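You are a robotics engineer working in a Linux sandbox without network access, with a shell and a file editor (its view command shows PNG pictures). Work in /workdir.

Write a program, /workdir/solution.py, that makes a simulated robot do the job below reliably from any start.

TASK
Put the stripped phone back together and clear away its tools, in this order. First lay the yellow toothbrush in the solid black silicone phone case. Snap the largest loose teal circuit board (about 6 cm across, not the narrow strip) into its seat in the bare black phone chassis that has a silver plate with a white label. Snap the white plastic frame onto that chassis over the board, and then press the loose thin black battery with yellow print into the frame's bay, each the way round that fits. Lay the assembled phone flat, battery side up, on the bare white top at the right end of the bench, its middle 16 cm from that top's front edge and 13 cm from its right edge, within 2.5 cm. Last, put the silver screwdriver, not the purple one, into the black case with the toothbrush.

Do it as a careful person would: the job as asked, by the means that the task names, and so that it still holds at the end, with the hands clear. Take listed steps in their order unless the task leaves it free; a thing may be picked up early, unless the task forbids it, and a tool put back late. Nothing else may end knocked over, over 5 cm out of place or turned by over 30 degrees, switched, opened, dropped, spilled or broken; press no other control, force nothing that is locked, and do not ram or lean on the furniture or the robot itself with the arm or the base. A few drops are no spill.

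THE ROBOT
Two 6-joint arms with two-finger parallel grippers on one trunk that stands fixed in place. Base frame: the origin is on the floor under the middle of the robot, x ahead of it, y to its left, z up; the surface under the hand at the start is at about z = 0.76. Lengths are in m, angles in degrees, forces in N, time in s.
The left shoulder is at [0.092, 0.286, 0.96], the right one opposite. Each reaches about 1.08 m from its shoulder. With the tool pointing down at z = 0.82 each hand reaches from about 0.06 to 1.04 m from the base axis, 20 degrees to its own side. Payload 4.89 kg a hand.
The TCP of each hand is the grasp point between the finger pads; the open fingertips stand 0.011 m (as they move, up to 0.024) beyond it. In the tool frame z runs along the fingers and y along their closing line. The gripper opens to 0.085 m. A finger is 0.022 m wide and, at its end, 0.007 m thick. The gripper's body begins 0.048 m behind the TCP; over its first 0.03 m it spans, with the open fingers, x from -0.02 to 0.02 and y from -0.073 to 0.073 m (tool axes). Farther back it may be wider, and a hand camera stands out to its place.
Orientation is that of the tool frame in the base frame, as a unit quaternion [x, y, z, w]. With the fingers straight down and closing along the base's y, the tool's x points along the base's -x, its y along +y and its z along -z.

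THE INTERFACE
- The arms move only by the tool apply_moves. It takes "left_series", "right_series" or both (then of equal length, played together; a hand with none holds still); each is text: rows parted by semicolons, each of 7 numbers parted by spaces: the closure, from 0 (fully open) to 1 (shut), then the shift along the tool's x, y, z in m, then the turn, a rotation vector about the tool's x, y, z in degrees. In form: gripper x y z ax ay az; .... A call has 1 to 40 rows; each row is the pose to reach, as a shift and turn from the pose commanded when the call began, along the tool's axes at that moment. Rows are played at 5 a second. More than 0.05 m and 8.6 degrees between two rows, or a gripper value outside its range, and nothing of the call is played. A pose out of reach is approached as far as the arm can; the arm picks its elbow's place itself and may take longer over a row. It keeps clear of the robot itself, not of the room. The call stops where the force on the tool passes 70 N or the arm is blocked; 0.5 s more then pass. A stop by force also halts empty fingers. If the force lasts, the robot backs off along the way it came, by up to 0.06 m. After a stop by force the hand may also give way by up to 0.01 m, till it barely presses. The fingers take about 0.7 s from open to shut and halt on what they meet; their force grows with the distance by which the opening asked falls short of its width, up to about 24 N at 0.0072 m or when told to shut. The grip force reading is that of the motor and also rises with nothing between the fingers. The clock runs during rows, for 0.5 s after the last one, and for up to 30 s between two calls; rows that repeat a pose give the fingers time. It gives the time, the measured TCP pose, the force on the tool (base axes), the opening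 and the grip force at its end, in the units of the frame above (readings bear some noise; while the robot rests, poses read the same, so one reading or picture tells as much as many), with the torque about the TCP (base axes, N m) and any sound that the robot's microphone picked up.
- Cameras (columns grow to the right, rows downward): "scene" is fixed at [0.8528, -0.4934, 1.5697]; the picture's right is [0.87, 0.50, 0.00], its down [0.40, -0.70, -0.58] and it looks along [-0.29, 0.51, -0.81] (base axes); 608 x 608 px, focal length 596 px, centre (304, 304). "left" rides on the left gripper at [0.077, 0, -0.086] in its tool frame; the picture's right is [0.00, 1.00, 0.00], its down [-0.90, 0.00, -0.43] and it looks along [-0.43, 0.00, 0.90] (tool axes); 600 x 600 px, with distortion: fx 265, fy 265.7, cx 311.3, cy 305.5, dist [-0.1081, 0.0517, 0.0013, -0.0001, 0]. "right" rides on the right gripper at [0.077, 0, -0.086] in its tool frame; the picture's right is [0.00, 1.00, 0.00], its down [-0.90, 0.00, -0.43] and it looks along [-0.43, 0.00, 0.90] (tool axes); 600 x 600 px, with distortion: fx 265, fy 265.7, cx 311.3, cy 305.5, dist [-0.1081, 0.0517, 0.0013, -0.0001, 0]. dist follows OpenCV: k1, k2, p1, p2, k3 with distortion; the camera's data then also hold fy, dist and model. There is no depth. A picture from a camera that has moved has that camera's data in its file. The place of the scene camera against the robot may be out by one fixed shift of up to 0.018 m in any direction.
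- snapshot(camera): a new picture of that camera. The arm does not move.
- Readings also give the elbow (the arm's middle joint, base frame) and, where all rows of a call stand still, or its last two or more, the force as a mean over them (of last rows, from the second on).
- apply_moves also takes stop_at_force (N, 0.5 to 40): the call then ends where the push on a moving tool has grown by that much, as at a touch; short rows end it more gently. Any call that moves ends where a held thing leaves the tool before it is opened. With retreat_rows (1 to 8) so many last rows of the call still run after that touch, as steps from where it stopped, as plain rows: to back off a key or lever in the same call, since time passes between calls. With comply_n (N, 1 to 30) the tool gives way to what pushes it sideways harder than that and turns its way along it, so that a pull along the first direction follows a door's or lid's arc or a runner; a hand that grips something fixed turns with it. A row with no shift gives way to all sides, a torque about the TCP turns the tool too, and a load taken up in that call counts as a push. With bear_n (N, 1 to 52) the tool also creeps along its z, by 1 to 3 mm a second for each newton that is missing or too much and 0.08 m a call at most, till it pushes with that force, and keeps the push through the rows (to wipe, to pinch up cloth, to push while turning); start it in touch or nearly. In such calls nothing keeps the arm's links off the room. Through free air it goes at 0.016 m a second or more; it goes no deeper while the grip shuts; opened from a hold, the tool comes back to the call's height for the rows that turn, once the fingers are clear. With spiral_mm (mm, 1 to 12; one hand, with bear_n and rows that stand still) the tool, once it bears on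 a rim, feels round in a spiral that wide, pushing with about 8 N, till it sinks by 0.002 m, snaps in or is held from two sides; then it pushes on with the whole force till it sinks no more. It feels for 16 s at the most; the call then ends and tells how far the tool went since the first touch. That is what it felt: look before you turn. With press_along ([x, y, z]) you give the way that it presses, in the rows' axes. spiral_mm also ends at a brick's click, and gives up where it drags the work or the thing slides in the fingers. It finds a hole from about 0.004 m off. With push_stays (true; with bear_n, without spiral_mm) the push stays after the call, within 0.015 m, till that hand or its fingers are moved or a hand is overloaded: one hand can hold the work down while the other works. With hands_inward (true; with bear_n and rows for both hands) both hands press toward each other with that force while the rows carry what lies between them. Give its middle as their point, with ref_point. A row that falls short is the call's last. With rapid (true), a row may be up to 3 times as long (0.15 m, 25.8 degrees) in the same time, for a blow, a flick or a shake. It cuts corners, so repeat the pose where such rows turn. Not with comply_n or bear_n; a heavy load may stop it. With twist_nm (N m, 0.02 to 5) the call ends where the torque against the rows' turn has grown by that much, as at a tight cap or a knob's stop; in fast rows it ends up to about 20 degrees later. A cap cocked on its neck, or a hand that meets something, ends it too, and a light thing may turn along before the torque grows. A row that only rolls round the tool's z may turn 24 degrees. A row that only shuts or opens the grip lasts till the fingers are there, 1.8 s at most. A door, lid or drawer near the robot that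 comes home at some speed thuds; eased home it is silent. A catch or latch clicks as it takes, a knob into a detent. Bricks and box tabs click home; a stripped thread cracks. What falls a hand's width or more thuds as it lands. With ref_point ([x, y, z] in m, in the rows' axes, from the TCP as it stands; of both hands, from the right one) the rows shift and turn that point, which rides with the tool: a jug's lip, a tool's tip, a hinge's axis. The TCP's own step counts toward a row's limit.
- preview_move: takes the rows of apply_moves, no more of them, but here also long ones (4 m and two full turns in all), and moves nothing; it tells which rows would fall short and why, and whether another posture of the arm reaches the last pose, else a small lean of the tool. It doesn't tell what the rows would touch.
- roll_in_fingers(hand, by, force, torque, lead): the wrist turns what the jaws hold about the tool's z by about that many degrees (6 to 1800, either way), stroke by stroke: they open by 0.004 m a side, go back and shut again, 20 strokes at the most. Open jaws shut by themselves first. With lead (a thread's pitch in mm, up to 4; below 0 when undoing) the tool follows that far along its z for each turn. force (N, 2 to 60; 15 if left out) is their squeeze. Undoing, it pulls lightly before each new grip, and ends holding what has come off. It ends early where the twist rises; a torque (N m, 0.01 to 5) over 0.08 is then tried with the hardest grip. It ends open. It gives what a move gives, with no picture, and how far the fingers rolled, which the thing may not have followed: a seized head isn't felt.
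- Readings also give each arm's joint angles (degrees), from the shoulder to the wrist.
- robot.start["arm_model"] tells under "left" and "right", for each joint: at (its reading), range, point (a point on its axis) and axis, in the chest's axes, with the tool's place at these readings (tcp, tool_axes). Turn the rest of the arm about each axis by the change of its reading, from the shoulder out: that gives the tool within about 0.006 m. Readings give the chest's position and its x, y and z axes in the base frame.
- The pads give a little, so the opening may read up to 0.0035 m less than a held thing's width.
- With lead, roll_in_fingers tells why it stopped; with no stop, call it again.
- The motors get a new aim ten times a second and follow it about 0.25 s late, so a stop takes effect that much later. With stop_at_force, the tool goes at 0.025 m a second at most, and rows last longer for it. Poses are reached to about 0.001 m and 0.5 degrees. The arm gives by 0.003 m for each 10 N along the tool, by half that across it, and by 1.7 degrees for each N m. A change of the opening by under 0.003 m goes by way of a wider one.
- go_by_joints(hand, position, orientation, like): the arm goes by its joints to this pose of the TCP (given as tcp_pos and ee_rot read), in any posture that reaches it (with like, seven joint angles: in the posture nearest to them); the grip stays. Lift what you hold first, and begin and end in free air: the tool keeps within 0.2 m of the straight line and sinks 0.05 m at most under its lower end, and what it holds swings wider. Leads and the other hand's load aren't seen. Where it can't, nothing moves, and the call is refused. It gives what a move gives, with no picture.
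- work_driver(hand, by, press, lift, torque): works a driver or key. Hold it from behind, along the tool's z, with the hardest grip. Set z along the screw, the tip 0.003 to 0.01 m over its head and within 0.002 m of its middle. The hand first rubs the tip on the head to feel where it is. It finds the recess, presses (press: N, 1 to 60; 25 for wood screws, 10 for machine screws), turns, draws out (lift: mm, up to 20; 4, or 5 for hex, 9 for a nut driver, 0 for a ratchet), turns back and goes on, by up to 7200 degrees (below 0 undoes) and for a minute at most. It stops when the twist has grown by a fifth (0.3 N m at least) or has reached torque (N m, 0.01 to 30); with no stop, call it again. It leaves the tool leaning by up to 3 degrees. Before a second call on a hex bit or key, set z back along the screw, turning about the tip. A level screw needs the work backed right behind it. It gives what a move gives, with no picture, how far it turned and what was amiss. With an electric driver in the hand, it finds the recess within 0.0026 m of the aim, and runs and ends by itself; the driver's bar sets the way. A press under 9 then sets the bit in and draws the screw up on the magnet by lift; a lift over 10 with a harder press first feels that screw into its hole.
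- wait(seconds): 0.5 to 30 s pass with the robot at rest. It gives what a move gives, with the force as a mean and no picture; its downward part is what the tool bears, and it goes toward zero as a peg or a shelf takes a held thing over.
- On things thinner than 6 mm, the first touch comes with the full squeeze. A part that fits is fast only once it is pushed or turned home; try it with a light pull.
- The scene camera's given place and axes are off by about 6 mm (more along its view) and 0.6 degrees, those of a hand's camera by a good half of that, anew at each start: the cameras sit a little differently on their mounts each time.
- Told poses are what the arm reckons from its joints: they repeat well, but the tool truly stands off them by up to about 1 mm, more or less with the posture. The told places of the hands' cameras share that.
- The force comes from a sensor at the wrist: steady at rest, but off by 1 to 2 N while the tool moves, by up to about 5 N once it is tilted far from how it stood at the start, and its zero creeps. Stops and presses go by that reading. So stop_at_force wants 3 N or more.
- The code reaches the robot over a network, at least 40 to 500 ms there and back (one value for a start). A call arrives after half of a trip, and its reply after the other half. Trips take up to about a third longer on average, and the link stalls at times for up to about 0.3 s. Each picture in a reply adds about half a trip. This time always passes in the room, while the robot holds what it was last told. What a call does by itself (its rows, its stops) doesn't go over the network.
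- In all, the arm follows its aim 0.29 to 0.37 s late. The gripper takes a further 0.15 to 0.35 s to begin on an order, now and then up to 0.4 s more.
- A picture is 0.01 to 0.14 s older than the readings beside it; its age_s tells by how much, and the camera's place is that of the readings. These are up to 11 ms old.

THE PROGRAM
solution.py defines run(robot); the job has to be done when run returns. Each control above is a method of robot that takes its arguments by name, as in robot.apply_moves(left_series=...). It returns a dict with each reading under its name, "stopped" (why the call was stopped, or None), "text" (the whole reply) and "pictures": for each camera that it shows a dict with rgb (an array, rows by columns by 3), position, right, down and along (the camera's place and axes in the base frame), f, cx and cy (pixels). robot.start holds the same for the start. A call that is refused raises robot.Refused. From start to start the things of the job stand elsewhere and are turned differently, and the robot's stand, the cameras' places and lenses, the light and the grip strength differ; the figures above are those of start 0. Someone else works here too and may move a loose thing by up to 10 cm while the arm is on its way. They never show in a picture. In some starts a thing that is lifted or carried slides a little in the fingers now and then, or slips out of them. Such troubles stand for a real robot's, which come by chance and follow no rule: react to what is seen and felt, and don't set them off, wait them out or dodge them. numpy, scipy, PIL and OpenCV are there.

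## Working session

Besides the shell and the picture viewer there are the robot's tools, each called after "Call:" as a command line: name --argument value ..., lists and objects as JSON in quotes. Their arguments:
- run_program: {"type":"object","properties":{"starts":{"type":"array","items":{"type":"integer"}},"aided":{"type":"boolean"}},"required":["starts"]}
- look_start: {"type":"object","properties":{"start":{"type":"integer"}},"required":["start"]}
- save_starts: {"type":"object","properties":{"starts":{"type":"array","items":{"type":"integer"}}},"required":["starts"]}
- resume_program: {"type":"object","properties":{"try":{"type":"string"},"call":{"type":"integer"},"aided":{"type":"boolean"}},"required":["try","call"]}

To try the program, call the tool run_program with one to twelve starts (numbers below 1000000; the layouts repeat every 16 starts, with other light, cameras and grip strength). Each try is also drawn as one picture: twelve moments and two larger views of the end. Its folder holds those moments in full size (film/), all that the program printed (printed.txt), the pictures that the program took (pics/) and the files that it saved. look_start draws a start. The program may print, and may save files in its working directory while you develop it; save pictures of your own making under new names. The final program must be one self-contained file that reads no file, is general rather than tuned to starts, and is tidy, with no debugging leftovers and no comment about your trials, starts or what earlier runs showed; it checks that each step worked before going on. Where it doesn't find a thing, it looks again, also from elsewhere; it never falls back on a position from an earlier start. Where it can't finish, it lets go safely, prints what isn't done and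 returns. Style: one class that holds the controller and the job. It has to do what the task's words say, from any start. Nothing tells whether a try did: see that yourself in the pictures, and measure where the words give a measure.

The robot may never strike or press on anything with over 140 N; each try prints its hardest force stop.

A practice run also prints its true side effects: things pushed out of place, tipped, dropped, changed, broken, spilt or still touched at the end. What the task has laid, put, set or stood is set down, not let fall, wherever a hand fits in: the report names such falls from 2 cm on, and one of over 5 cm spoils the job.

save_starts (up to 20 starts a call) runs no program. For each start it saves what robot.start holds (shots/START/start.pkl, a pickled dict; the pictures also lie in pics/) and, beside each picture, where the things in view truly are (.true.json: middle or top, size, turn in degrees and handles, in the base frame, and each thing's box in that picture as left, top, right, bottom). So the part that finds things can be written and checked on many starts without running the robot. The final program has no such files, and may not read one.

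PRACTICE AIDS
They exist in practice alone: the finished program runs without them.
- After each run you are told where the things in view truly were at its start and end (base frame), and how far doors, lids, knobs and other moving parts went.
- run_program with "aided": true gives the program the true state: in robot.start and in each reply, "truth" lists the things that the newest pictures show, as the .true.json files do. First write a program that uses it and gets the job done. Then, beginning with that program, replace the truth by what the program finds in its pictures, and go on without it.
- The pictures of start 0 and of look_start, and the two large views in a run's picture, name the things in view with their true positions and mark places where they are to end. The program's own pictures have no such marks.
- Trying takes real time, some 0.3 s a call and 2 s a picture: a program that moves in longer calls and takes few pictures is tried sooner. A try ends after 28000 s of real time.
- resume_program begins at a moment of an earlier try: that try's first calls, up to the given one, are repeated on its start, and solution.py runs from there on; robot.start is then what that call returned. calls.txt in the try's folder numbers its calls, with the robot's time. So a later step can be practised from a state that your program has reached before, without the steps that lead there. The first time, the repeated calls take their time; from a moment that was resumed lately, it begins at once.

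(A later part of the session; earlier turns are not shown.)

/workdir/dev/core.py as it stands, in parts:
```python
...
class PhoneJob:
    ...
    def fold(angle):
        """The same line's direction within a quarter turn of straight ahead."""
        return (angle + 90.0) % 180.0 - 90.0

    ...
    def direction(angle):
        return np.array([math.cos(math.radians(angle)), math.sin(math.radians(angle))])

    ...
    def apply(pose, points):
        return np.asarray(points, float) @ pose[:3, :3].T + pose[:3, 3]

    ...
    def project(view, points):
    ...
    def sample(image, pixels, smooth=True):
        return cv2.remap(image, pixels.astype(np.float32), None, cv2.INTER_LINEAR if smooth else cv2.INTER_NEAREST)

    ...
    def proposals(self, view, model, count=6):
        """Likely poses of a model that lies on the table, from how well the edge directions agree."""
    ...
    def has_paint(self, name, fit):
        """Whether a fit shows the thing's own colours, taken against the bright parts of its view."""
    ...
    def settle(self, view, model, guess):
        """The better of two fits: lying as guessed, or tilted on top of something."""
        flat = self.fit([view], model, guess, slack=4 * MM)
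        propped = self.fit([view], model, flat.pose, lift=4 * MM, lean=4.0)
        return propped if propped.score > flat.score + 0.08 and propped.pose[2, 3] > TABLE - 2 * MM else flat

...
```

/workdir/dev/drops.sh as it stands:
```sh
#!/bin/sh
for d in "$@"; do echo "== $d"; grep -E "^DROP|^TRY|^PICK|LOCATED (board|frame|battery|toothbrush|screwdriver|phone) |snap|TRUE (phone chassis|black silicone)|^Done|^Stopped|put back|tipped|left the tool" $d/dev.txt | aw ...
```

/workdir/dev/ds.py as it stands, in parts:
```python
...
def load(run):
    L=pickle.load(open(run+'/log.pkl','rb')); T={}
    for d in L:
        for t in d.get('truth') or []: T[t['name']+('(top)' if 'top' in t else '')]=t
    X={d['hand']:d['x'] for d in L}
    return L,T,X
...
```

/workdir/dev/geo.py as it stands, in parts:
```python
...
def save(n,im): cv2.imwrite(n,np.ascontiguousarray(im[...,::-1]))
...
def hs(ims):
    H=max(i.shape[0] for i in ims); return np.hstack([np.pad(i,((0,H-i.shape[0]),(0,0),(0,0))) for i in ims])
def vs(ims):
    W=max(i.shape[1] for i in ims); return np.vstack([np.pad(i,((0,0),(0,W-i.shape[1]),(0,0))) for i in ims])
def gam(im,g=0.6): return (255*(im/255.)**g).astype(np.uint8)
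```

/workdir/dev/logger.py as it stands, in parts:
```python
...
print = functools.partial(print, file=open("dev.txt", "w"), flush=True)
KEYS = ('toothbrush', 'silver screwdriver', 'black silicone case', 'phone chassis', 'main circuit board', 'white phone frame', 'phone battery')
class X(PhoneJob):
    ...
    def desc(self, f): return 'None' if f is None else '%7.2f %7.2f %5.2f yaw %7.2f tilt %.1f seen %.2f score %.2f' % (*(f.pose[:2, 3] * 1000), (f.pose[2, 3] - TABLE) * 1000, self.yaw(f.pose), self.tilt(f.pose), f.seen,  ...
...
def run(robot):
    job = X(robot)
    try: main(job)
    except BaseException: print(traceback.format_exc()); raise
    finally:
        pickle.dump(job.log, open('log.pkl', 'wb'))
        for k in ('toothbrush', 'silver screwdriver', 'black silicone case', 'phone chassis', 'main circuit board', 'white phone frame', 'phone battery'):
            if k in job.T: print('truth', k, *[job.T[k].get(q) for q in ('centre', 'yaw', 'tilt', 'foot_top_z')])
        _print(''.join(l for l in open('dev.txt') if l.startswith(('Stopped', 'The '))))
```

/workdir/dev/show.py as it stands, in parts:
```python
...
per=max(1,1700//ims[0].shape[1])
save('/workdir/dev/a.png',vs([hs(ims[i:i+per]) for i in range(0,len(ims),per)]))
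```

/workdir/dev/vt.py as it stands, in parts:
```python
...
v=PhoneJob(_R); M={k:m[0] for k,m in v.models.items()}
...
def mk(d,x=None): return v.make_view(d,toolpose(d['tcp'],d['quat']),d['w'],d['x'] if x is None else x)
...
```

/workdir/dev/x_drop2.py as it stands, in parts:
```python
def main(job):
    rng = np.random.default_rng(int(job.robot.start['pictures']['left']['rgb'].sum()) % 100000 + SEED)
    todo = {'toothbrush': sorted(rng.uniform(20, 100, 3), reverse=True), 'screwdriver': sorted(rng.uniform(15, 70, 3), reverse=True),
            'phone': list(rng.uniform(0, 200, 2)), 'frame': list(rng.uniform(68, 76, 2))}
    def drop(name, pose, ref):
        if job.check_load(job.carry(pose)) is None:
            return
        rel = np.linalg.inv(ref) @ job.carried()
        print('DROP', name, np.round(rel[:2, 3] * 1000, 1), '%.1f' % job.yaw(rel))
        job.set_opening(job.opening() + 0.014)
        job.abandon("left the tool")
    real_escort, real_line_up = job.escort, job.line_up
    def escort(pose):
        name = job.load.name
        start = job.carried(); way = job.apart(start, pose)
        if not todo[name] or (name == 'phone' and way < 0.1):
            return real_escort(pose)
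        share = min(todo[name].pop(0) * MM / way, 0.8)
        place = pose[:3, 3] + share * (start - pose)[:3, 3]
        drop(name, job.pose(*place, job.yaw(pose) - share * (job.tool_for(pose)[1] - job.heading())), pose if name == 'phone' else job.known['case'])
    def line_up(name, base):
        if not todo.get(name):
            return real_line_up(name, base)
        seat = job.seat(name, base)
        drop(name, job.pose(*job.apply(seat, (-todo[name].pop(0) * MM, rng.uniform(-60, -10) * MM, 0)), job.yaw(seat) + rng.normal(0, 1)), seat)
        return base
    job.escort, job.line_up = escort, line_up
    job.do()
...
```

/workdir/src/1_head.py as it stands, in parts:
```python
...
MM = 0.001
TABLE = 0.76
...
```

```bash
cd /workdir; dev/drops.sh runs/017_start*; cat dev/vt.py; python3 - <<'E'
import sys; sys.path.insert(0,'dev')
from vt import *
ims=[]
for s,name in ((0,'toothbrush'),(4,'toothbrush'),(9,'toothbrush'),(11,'toothbrush'),(15,'toothbrush'),(3,'screwdriver')):
    L=pickle.load(open(f'runs/017_start{s}/log.pkl','rb'))
    last=max(i for i,d in enumerate(L) if d['load'] and d['load'][0]==name)
    idx=[i for i in range(last+1,len(L)) if L[i]['name']=='inspect']
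    i=idx[1]; d=L[i]
    key='toothbrush' if name=='toothbrush' else 'silver screwdriver'
    print(s,i,[ {k:t[k] for k in t if k in('centre','yaw','tilt','foot_top_z','size')} for t in d['truth'] if t['name']==key])
    ims.append(cv2.putText(cv2.resize(gam(d['rgb'][40:480,160:460],0.75),None,fx=1.5,fy=1.5,interpolation=cv2.INTER_CUBIC),f'{s}:{i}',(4,14),0,0.5,(0,0,255),1))
save('dev/a.png',vs([hs(ims[:3]),hs(ims[3:])]))
E
```

```text
== runs/017_start0
 Done: find the bench
  [z 1.13 t 1.3] sides True;
DROP toothbrush [59.1 12.9] -177.7 Stopped, because the toothbrush was not found. Not done: lay the toothbrush in the case; snap the board into the chassis; snap the frame onto the chassis; press the battery into its bay; lay the phone on the white top; put the screwdriver in the case
== runs/017_start11
 Done: find the bench
  [z -0.03 t 0.0] sides True;
DROP toothbrush [70.4 21.5] -12.4 Stopped, because the toothbrush was not found. Not done: lay the toothbrush in the case; snap the board into the chassis; snap the frame onto the chassis; press the battery into its bay; lay the phone on the white top; put the screwdriver in the case
== runs/017_start15
 Done: find the bench
  [z 0.00 t 0.0] sides True;
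DROP toothbrush [60.1 13.6] 172.9  [z 0.00 t 0.0] sides <mv> <mv> True; <mv>
DROP toothbrush [35.8 16. ] 171.8 Stopped, because the toothbrush was not found. Not done: lay the toothbrush in the case; snap the board into the chassis; snap the frame onto the chassis; press the battery into its bay; lay the phone on the white top; put the screwdriver in the case
== runs/017_start3
 Done: find the bench
  [z -0.04 t 0.0] sides True;
DROP toothbrush [ 10.3 -20.9] -1.0  [z -0.41 t 5.2] Done: lay the toothbrush in the case
  [z -0.02 t 0.0] sides True; SNAP Done: snap the board into the chassis
  [z -0.18 t 0.0] sides True;
DROP frame [-74.9 -30.2] 0.1  [z 2.81 t 2.5] sides <mv> True;
DROP frame [-75.4 -54.5] 0.0  [z 2.23 t 2.4] sides <mv> True; (left)  [z -0.19 t 0.1] sides True; SNAP Done: snap the frame onto the chassis
  [z 0.11 t 0.0] sides True; SNAP  [z -0.06 t 0.0] Done: press the battery into its bay
  [z -0.09 t 0.0] sides <mv> True; <mv>
DROP phone [ -0.4 125.2] -0.7 <mv>  [z 0.06 t 0.0] sides <mv> True; <mv>
DROP phone [ 0.4 66.3] -0.2 <mv>  [z -0.26 t 0.0] sides (left) False;  [z -0.25 t 0.1] sides <mv> True; <mv> <mv> <mv> <mv>  [z -0.21 t 0.0] Done: lay the phone on the white top
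  [z -0.01 t 0.0] sides True;
DROP screwdriver [60.4  1.1] 164.2  [z -0.01 t 0.0] sides True;
DROP screwdriver [65.7 -4.3] -175.3  [z -0.01 t 0.0] sides True;
DROP screwdriver [53.   2.9] -175.2 Stopped, because the screwdriver was not found. Not done: put the screwdriver in the case
== runs/017_start4
 Done: find the bench
  [z 1.55 t 1.3] sides True;
DROP toothbrush [54.4 54.1] 159.6  [z 0.01 t 0.0] sides <mv> <mv> True; <mv>
DROP toothbrush [38.9 45.8] 164.6 <mv>  [z -1.10 t 3.9] sides <mv> True; <mv>
DROP toothbrush [ 6.1 29.9] 175.5 <mv> Stopped, because the toothbrush was not found. Not done: lay the toothbrush in the case; snap the board into the chassis; snap the frame onto the chassis; press the battery into its bay; lay the phone on the white top; put the screwdriver in the case
== runs/017_start9
 Done: find the bench
  [z 0.46 t 1.3] sides True;
DROP toothbrush [69.8 47.3] 167.4 Stopped, because the toothbrush was not found. Not done: lay the toothbrush in the case; snap the board into the chassis; snap the frame onto the chassis; press the battery into its bay; lay the phone on the white top; put the screwdriver in the case
import sys,time,json; sys.path.insert(0,'/workdir/dev')
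from geo import save,hs,vs,gam,grid,pickle
from core import *
class _R: start={h+k:val for h in ('left','right') for k,val in (('_ee_rot',[0,1,0,0]),('_tcp_pos',[.5,0,1]))}
v=PhoneJob(_R); M={k:m[0] for k,m in v.models.items()}
def toolpose(p,q):
    T=np.eye(4); T[:3,:3]=Rotation.from_quat(q).as_matrix(); T[:3,3]=p; return T
def mk(d,x=None): return v.make_view(d,toolpose(d['tcp'],d['quat']),d['w'],d['x'] if x is None else x)
def draw(view,fits,k=3,pad=15,mask=True):
    im=gam(view.told['rgb'],0.75); 
    if mask: im=np.where(view.free[...,None]>0,im,(im*0.6+np.array([0,0,90])).astype(np.uint8))
    im=cv2.resize(im,None,fx=k,fy=k,interpolation=cv2.INTER_CUBIC); A=[]
    for f in fits:
        e=v.edges_near(view,f.model,f.pose,2); A.append(e.pixels)
        for p,h,vi in zip(e.pixels,f.hits,f.visible):
            cv2.circle(im,(int(round(p[0]*k+(k-1)/2)),int(round(p[1]*k+(k-1)/2))),1,(0,255,0) if h else ((255,0,0) if vi else (0,0,255)),-1)
    if not A or pad is None: return im
    A=np.vstack(A); lo=(np.clip(A.min(0)-pad,0,590)*k).astype(int); hi=(np.clip(A.max(0)+pad,10,600)*k).astype(int)
    return im[lo[1]:hi[1],lo[0]:hi[0]]
def desc(f): return '%7.2f %7.2f %5.2f yaw %7.2f tilt %.1f seen %.2f score %.2f'%(*(f.pose[:2,3]*1000),(f.pose[2,3]-TABLE)*1000,v.yaw(f.pose),v.tilt(f.pose),f.seen,f.score)
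0 14 [{'centre': [0.666, 0.01, 0.767], 'size': [0.18, 0.014, 0.015], 'yaw': 56.0, 'tilt': 128, 'foot_top_z': [0.752, 0.781]}]
4 24 [{'centre': [0.777, -0.093, 0.768], 'size': [0.18, 0.014, 0.015], 'yaw': 44.0, 'tilt': 85, 'foot_top_z': [0.758, 0.777]}]
9 14 [{'centre': [0.776, -0.093, 0.767], 'size': [0.18, 0.014, 0.015], 'yaw': 45.0, 'tilt': 73, 'foot_top_z': [0.758, 0.776]}]
11 14 [{'centre': [0.667, -0.026, 0.766], 'size': [0.18, 0.014, 0.015], 'yaw': -142.0, 'tilt': 115, 'foot_top_z': [0.754, 0.778]}]
15 21 [{'centre': [0.772, -0.132, 0.773], 'size': [0.18, 0.014, 0.015], 'yaw': 41.0, 'tilt': 171, 'foot_top_z': [0.764, 0.782]}]
3 79 [{'centre': [0.814, -0.069, 0.766], 'size': [0.008, 0.008, 0.11], 'yaw': -39.0, 'tilt': 87, 'foot_top_z': [0.758, 0.774]}]
```

View /workdir/dev/a.png

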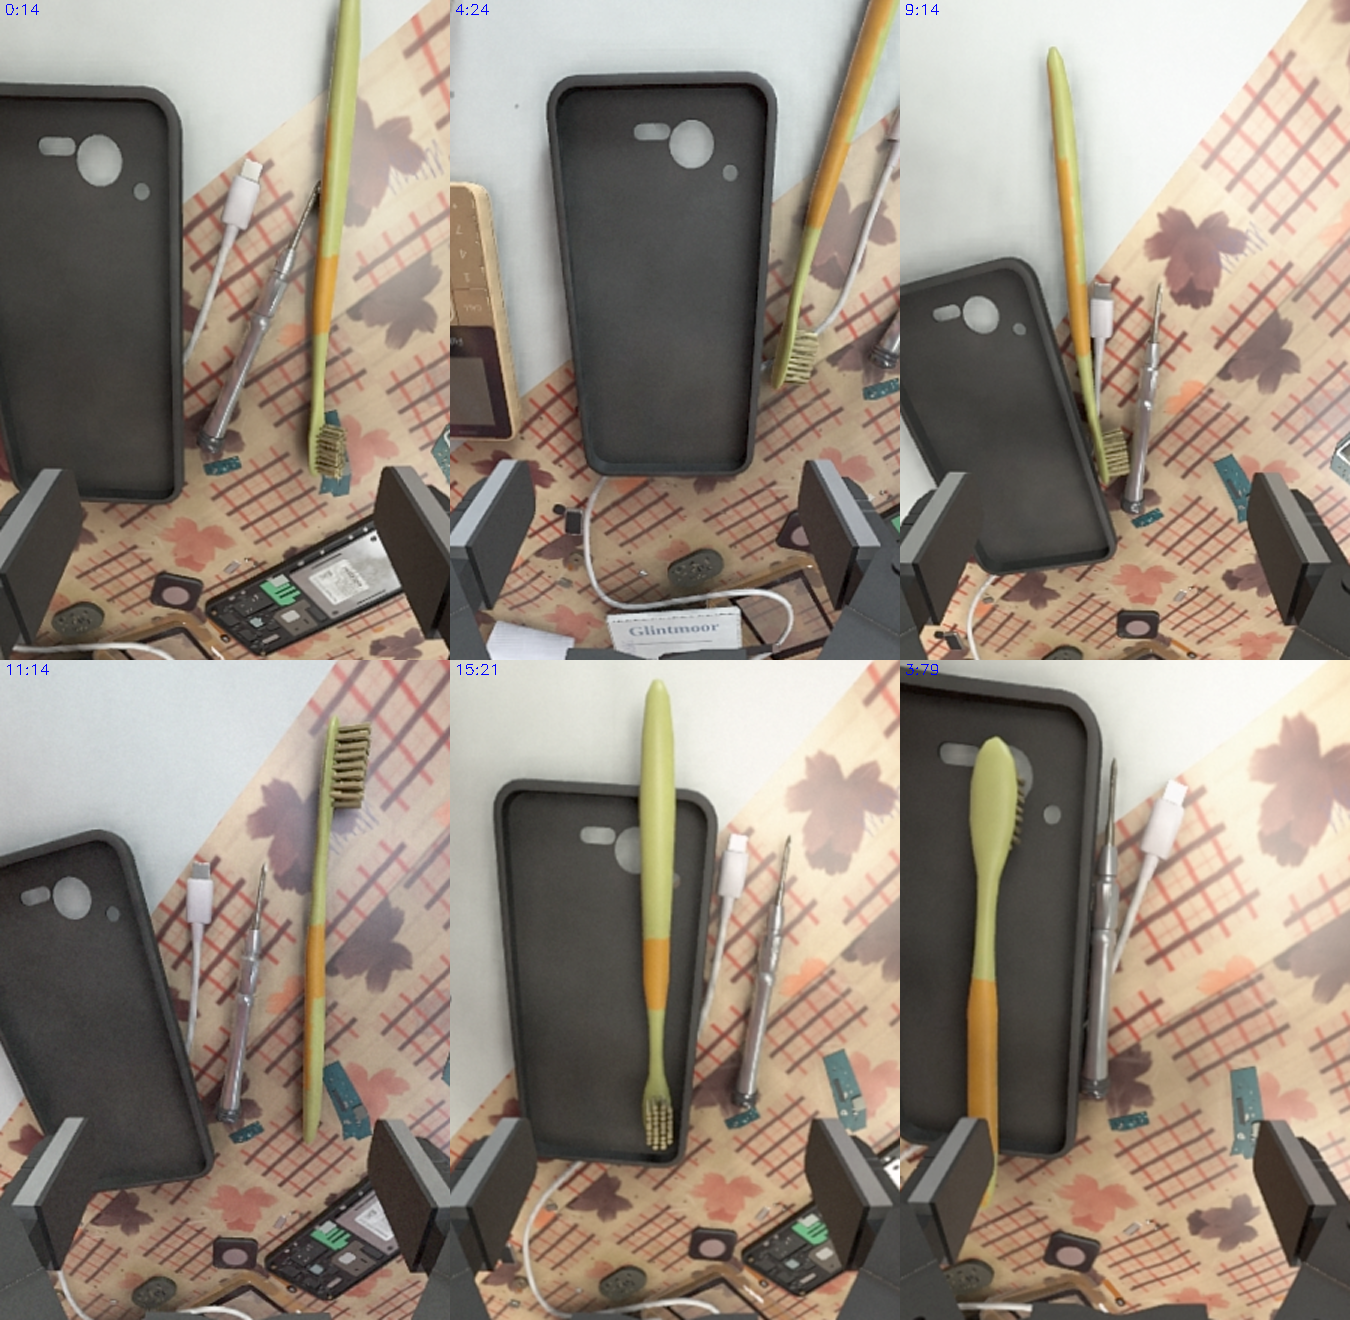

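```bash
cd /workdir; cat dev/ds.py | head -30; cat > dev/rolled.py <<'E'
import sys; sys.path.insert(0,'/workdir/dev')
from vt import *
def tr(d,key):
    t=[t for t in d['truth'] if t['name']==key and 'centre' in t]
    return t[0] if t else None
def cases(key,runs):
    out=[]
    for r in runs:
        L=pickle.load(open(f'/workdir/runs/{r}/log.pkl','rb'))
        for i,d in enumerate(L):
            t=tr(d,key)
            if t and not d['load'] and d['name'] in('inspect','leads'): out.append((r,i,d,t))
    return out
def strip(view,pose,z=7,w=22,l=100,p=0.2):
    x,y=np.meshgrid(np.arange(-w,w,p),np.arange(l,-l,-p))
    P=v.apply(pose,np.stack([x,y,np.full_like(x,z)],-1)*MM)
    return v.sample(np.asarray(view.told['rgb']),v.project(view,P))
E
python3 - <<'E'
import sys; sys.path.insert(0,'dev')
from rolled import *
C=cases('toothbrush',[f'017_start{s}' for s in (0,4,9,11,15,3)])
seen={};
for r,i,d,t in C:
    dist=np.linalg.norm(d['tcp'][:2]-np.array(t['centre'][:2])-0.04*v.direction(v.fold(t['yaw'])))
    k=(r,t['tilt'])
    if d['name']=='inspect' and (k not in seen or dist<seen[k][0]): seen[k]=(dist,r,i,d,t)
ims=[]
for dist,r,i,d,t in seen.values():
    if t['tilt']<3 and ims: continue
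    pose=v.pose(*t['centre'][:2],TABLE,t['yaw']-90)
    im=gam(strip(mk(d),pose,(t['centre'][2]-TABLE)*1000),0.75).copy()
    for y in range(-90,100,10): cv2.line(im,(0,500-y*5),(8,500-y*5),(0,0,255)); cv2.putText(im,str(y),(10,504-y*5),0,0.35,(0,0,255))
    for x in (-10,0,10): im[::6,110+x*5]=(255,0,0)
    cv2.putText(im,f"{r[9:]}:{i} t{t['tilt']}",(40,14),0,0.5,(0,0,255)); ims.append(im); print(r,i,round(dist,3),t['tilt'],t['centre'])
save('dev/a.png',hs(ims[:9]))
E
```

```text
from vt import *
import glob
KEY=dict(chassis='phone chassis',board='main circuit board',frame='white phone frame',battery='phone battery',case='black silicone case',toothbrush='toothbrush',screwdriver='silver screwdriver')
def load(run):
    L=pickle.load(open(run+'/log.pkl','rb')); T={}
    for d in L:
        for t in d.get('truth') or []: T[t['name']+('(top)' if 'top' in t else '')]=t
    X={d['hand']:d['x'] for d in L}
    return L,T,X
def truth(T,name):
    if name=='corner':
        g=T['white side top(top)']['top']; return v.pose(g[0]-.144,g[1]-.136,TABLE,0)
    t=T[KEY[name]]; c=list(t['centre']); y=t['yaw']
    if name=='toothbrush': y-=90
    if name=='screwdriver': c[0]+=.0046; c[1]+=.003; y=-59
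    return v.pose(c[0],c[1],TABLE,y)
RUNS=sorted(glob.glob('/workdir/runs/008_*'))
def orth(w,pose,size,res,z):
    W,H=int(size[0]/res),int(size[1]/res)
    u,t=np.meshgrid((np.arange(W)-(W-1)/2)*res,-(np.arange(H)-(H-1)/2)*res)
    P=v.apply(pose,np.stack([u,t,np.full(u.shape,z)],-1)); return cv2.remap(np.asarray(w.told['rgb']),v.project(w,P).astype(np.float32),None,cv2.INTER_CUBIC)
017_start0 9 0.004 0 [0.577, 0.11, 0.768]
017_start0 18 0.006 128 [0.666, 0.01, 0.767]
017_start4 14 0.001 8 [0.73, -0.096, 0.771]
017_start4 19 0.002 35 [0.744, -0.096, 0.771]
017_start4 29 0.005 85 [0.777, -0.093, 0.768]
017_start9 33 0.005 73 [0.776, -0.093, 0.767]
017_start11 14 0.038 115 [0.667, -0.026, 0.766]
017_start15 14 0.008 62 [0.755, -0.117, 0.773]
017_start15 25 0.002 171 [0.772, -0.132, 0.773]
017_start3 14 0.011 4 [0.863, -0.063, 0.776]
```

View /workdir/dev/a.png

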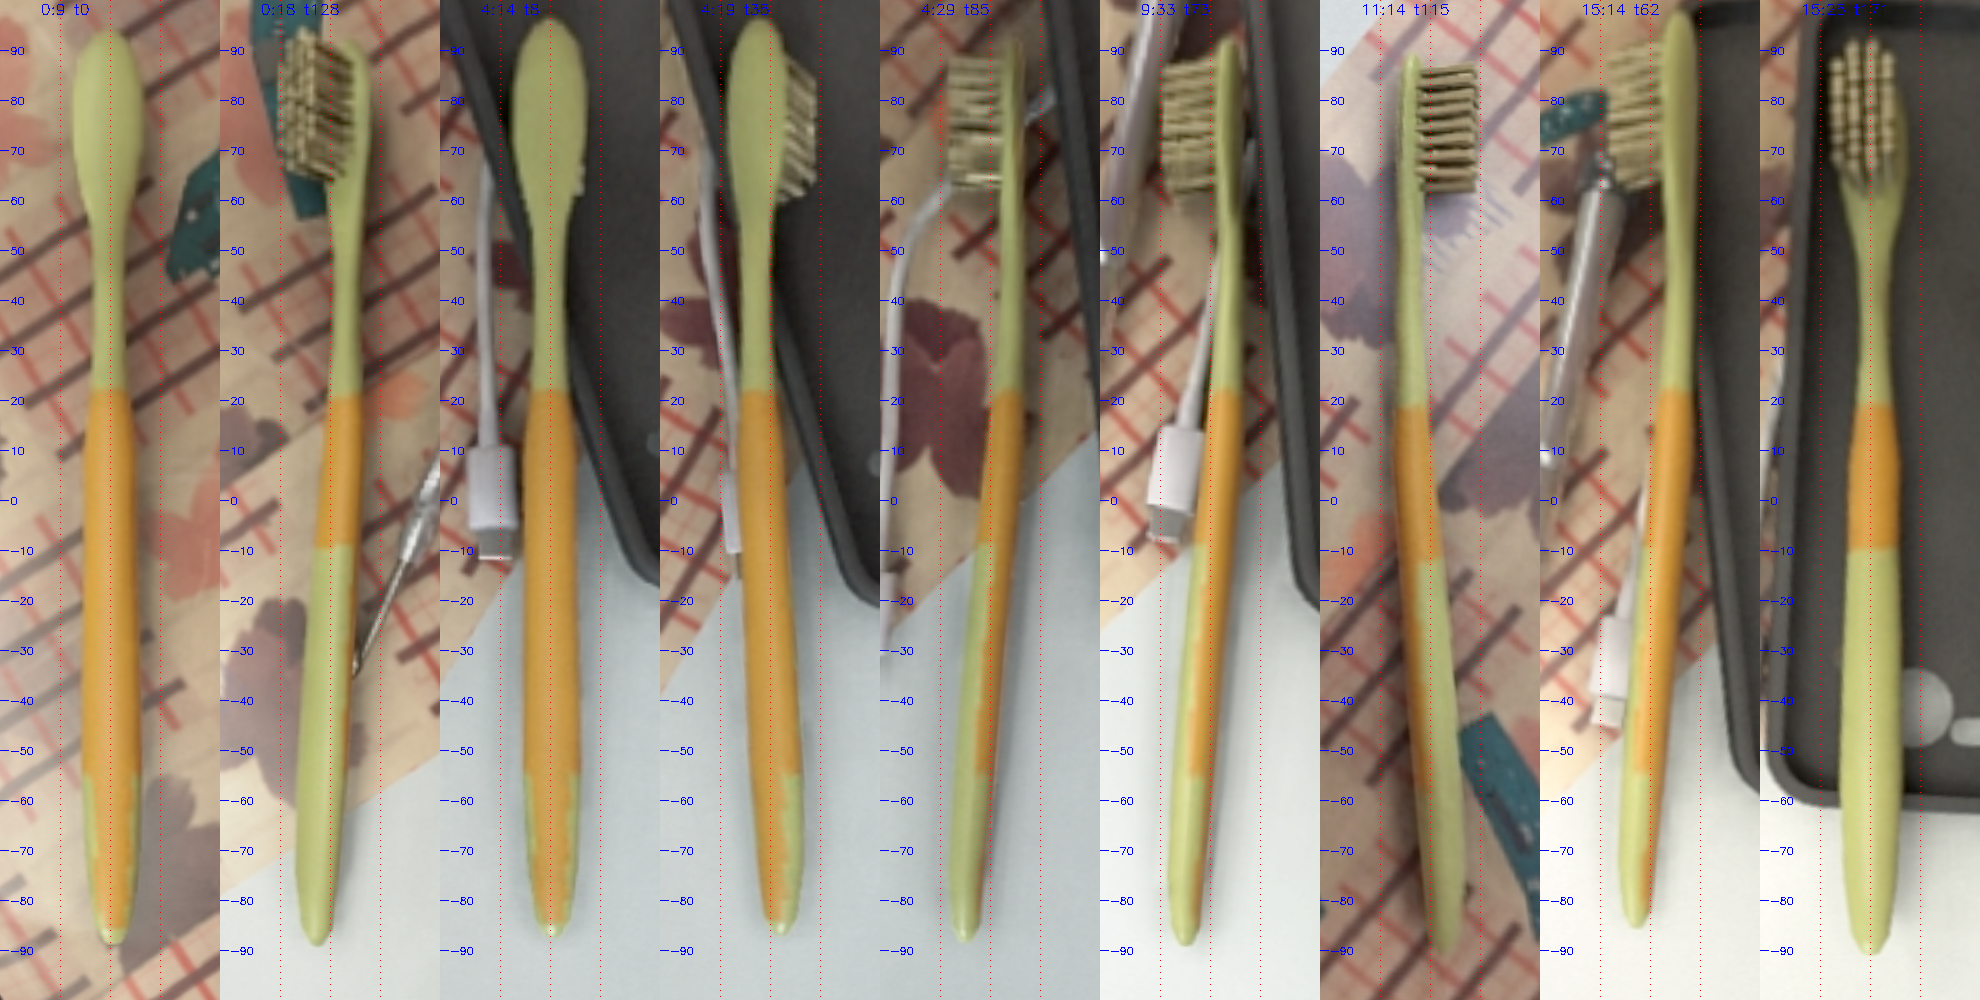

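```bash
cd /workdir; for s in 4 15; do sed -n '/^DROP tooth/,$p' runs/017_start$s/dev.txt | grep -vE "sight|inspect|load fit|leads|survey|ends|HOLD|check_load|w 8[45]" | head -44 | cut -c1-140; echo; done; python3 - <<'E'
import sys; sys.path.insert(0,'dev')
from rolled import *
L=pickle.load(open('runs/017_start3/log.pkl','rb'))
d=L[79]; w=mk(d); v.corner=v.pose(.616,-.371,TABLE,0)
for m in v.models['screwdriver']:
    fs=[v.settle(w,m,g) for g in [d['known']['screwdriver']]+v.proposals(w,m)]
    for f in sorted(fs,key=lambda f:-f.score)[:3]: print(desc(f),v.has_paint('screwdriver',f))
    print()
E
```

```text
DROP toothbrush [54.4 54.1] 159.6
   c36 83 r 741.4 -87.3 tip 44.9 yaw 30.4 gap 0.3 0.0 -0.5 -0.0 w 24.8 Fz -0.4 g 0.1
The toothbrush was lost.
   c37 85 r 831.9 -53.9 tip 60.3 yaw 50.5 gap -0.2 0.3 -0.9 0.1 w 24.8 Fz -0.2 g 0.0
TRUE toothbrush [0.729, -0.094, 0.811] 30.0 -> [0.73, -0.096, 0.771] 31.0 tilt 8 
LOCATED case  806.76  -85.28  0.32 yaw  140.31 tilt 1.7 seen 1.00 score 0.85
LOCATED toothbrush  733.22  -94.53  0.01 yaw  -58.93 tilt 0.0 seen 1.00 score 0.79
TRY toothbrush sides
   c43 97 r 761.3 -77.3 tip 29.1 yaw 31.1 gap -0.2 0.1 0.4 0.0 w 28.4 Fz 0.3 g 0.0
   c44 99 r 761.2 -78.3 tip 7.0 yaw 31.1 gap -0.3 -0.8 -0.1 0.0 w 28.4 Fz 0.1 g 0.1 6.0
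   c45 102 r 761.4 -78.4 tip 3.5 yaw 31.1 gap -0.0 -0.7 8.4 0.0 w 28.4 Fz 0.9 g 0.1 3.0 TOUCH
   c46 104 r 761.4 -78.1 tip 3.3 yaw 31.1 gap 0.0 0.3 0.5 -0.0 w 8.3 Fz 2.1 g 34.2
  P15 c47 pick
TRUE toothbrush [0.73, -0.096, 0.771] 31.0 -> [0.732, -0.097, 0.77] 29.0 tilt 28 HELD
TRUE black silicone case [0.807, -0.086, 0.768] 140.0 -> [0.806, -0.092, 0.767] 131.0 tilt 2 HELD
   c48 108 r 761.6 -77.7 tip 43.6 yaw 31.1 gap 0.2 0.6 -0.9 -0.0 w 8.3 Fz -1.4 g 34.2
TRUE toothbrush [0.732, -0.097, 0.77] 29.0 -> [0.732, -0.097, 0.811] 29.0 tilt 28 HELD
TRUE black silicone case [0.806, -0.092, 0.767] 131.0 -> [0.805, -0.093, 0.802] 129.0 tilt 7 HELD
PICK toothbrush True
   c50 110 r 774.6 -78.9 tip 44.3 yaw 34.9 gap 0.2 0.1 -0.6 -0.0 w 8.3 Fz -0.4 g 34.2
TRUE toothbrush [0.732, -0.097, 0.811] 29.0 -> [0.746, -0.1, 0.811] 33.0 tilt 28 HELD
TRUE black silicone case [0.805, -0.093, 0.802] 129.0 -> [0.819, -0.091, 0.801] 133.0 tilt 8 HELD
DROP toothbrush [38.9 45.8] 164.6
   c52 113 r 774.5 -78.8 tip 44.6 yaw 34.9 gap 0.0 0.2 -0.4 -0.0 w 22.3 Fz -0.1 g 0.0
The toothbrush was lost.
   c53 115 r 832.7 -54.2 tip 60.9 yaw 50.3 gap 0.4 0.3 -0.2 -0.2 w 22.3 Fz -0.2 g 0.0
TRUE toothbrush [0.746, -0.1, 0.811] 33.0 -> [0.744, -0.096, 0.771] 30.0 tilt 35 
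TRUE black silicone case [0.819, -0.091, 0.801] 133.0 -> [0.818, -0.092, 0.767] 137.0 tilt 1 
LOCATED case  818.36  -90.91  0.11 yaw  137.13 tilt 0.2 seen 1.00 score 0.83
LOCATED toothbrush  746.15  -92.78 -1.10 yaw  -57.64 tilt 3.9 seen 1.00 score 0.58
TRY toothbrush sides
   c59 126 r 777.5 -72.9 tip 28.4 yaw 32.5 gap 0.1 0.0 0.0 0.2 w 28.1 Fz -0.6 g 0.1
   c60 128 r 777.6 -72.8 tip 7.4 yaw 32.4 gap 0.2 0.2 0.4 0.3 w 28.1 Fz 0.8 g 0.1 6.0
   c61 131 r 777.6 -73.0 tip 3.5 yaw 32.6 gap 0.1 -0.1 8.4 0.2 w 28.1 Fz 3.5 g 0.2 3.0 TOUCH
   c62 133 r 777.5 -73.3 tip 3.4 yaw 32.6 gap -0.1 -0.3 0.5 0.0 w 7.6 Fz 2.6 g 32.8
  P20 c63 pick
TRUE toothbrush [0.744, -0.096, 0.771] 30.0 -> [0.744, -0.097, 0.77] 31.0 tilt 38 HELD
   c64 137 r 777.2 -72.7 tip 43.8 yaw 32.6 gap -0.4 0.4 -0.7 0.0 w 7.6 Fz -0.8 g 33.5
TRUE toothbrush [0.744, -0.097, 0.77] 31.0 -> [0.743, -0.096, 0.811] 31.0 tilt 38 HELD
TRUE black silicone case [0.816, -0.093, 0.767] 132.0 -> [0.815, -0.093, 0.808] 132.0 tilt 1 HELD
PICK toothbrush True
   c66 139 r 821.0 -84.0 tip 43.8 yaw 43.1 gap -0.6 -0.3 -1.0 -0.3 w 7.2 Fz -0.7 g 33.7
TRUE toothbrush [0.743, -0.096, 0.811] 31.0 -> [0.792, -0.113, 0.812] 41.0 tilt 39 HELD
TRUE black silicone case [0.815, -0.093, 0.808] 132.0 -> [0.862, -0.097, 0.808] 142.0 tilt 1 HELD

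DROP toothbrush [60.1 13.6] 172.9
   c36 70 r 762.5 -99.7 tip 45.9 yaw 43.6 gap -0.3 -0.5 0.1 -0.1 w 23.9 Fz -0.7 g 0.2
The toothbrush was lost.
   c37 71 r 832.6 -105.5 tip 61.2 yaw 50.6 gap -0.5 -0.3 0.0 -0.1 w 23.9 Fz 0.1 g 0.1
TRUE toothbrush [0.751, -0.11, 0.813] 42.0 -> [0.755, -0.117, 0.773] 44.0 tilt 62 
LOCATED case  807.66 -136.26 -0.10 yaw  140.48 tilt 0.3 seen 1.00 score 0.84
LOCATED toothbrush  760.65 -117.21  0.00 yaw  -49.89 tilt 0.0 seen 1.00 score 0.46
TRY toothbrush sides
   c47 87 r 785.9 -95.9 tip 28.6 yaw 40.0 gap 0.0 0.0 0.1 -0.2 w 28.3 Fz -0.1 g 0.1
   c48 88 r 785.8 -96.0 tip 7.5 yaw 40.1 gap -0.1 -0.1 0.4 -0.2 w 28.3 Fz -0.4 g 0.1 6.0
   c49 91 r 785.9 -96.0 tip 4.4 yaw 39.9 gap 0.0 -0.0 9.2 -0.2 w 28.3 Fz 0.2 g 0.1 3.0 TOUCH
   c50 93 r 785.5 -95.9 tip 4.5 yaw 39.9 gap -0.4 0.1 0.8 0.1 w 6.5 Fz 1.5 g 20.0
  P17 c51 pick
TRUE toothbrush [0.755, -0.117, 0.773] 44.0 -> [0.754, -0.116, 0.776] 41.0 tilt 81 HELD
TRUE black silicone case [0.807, -0.136, 0.768] 140.0 -> [0.803, -0.135, 0.767] 137.0 tilt 1 HELD
   c52 96 r 785.7 -96.1 tip 44.5 yaw 39.9 gap -0.1 -0.1 -0.0 -0.0 w 6.5 Fz -1.1 g 20.2
TRUE toothbrush [0.754, -0.116, 0.776] 41.0 -> [0.754, -0.117, 0.816] 41.0 tilt 81 HELD
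TRUE black silicone case [0.803, -0.135, 0.767] 137.0 -> [0.802, -0.135, 0.805] 136.0 tilt 4 HELD
PICK toothbrush True
   c54 97 r 793.7 -103.7 tip 45.1 yaw 42.0 gap 0.1 0.1 0.0 0.2 w 6.5 Fz -1.1 g 19.4
TRUE toothbrush [0.754, -0.117, 0.816] 41.0 -> [0.763, -0.126, 0.817] 44.0 tilt 81 HELD
TRUE black silicone case [0.802, -0.135, 0.805] 136.0 -> [0.801, -0.136, 0.767] 129.0 tilt 2 HELD
DROP toothbrush [35.8 16. ] 171.8
   c56 99 r 793.6 -103.7 tip 45.2 yaw 42.1 gap -0.0 0.1 -0.1 0.2 w 20.8 Fz -0.5 g 0.0
The toothbrush was lost.
   c57 100 r 833.1 -105.7 tip 60.6 yaw 50.5 gap -0.0 -0.3 -0.4 0.2 w 20.8 Fz -0.4 g 0.1
TRUE toothbrush [0.763, -0.126, 0.817] 44.0 -> [0.772, -0.132, 0.773] 41.0 tilt 171 
LOCATED case  802.08 -136.62 -0.31 yaw  128.19 tilt 1.9 seen 1.00 score 0.70
  P27 c76 calibrate
  P28 c78 calibrate
  P29 c80 calibrate
  P30 c82 calibrate
calib left [-3.46 -2.31  1.56] [-0.12  0.27  0.26] 0.0038 0.07
Stopped, because the toothbrush was not found. Not done: lay the toothbrush in the case; snap the board into the chassis; snap the frame ont
truth toothbrush [0.772, -0.132, 0.773] 41.0 171 [0.764, 0.782]
truth silver screwdriver [0.746, -0.093, 0.765] -52.0 89 [0.758, 0.772]
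truth black silicone case [0.801, -0.136, 0.768] 128.0 2 [0.76, 0.776]
truth phone chassis [0.813, 0.06, 0.763] -91.0 0 [0.76, 0.766]
truth main circuit board [0.691, 0.031, 0.761] -91.0 0 [0.76, 0.762]
truth white phone frame [0.65, 0.19, 0.764] -90.0 0 [0.76, 0.768]
truth phone battery [0.84, 0.19, 0.762] -90.0 0 [0.76, 0.765]

 919.23  -81.43 -0.00 yaw  -42.01 tilt 0.0 seen 0.89 score 0.36 False
 819.24  -62.80 -0.00 yaw  -40.74 tilt 0.0 seen 1.00 score 0.33 True
 900.70 -100.88 -0.00 yaw  -43.05 tilt 0.0 seen 1.00 score 0.31 False

 902.57 -100.72  0.00 yaw  138.70 tilt 0.0 seen 1.00 score 0.64 False
 896.96 -107.12  0.00 yaw  138.67 tilt 0.0 seen 1.00 score 0.59 False
 861.68  -92.10 -0.01 yaw  135.67 tilt 0.0 seen 1.00 score 0.48 False

 862.83  -79.55  0.00 yaw  -42.12 tilt 0.0 seen 0.95 score 0.47 False
 847.54  -96.67  0.00 yaw  138.00 tilt 0.0 seen 1.00 score 0.46 False
 867.73  -73.25 -0.00 yaw  137.08 tilt 0.0 seen 0.87 score 0.45 False
```

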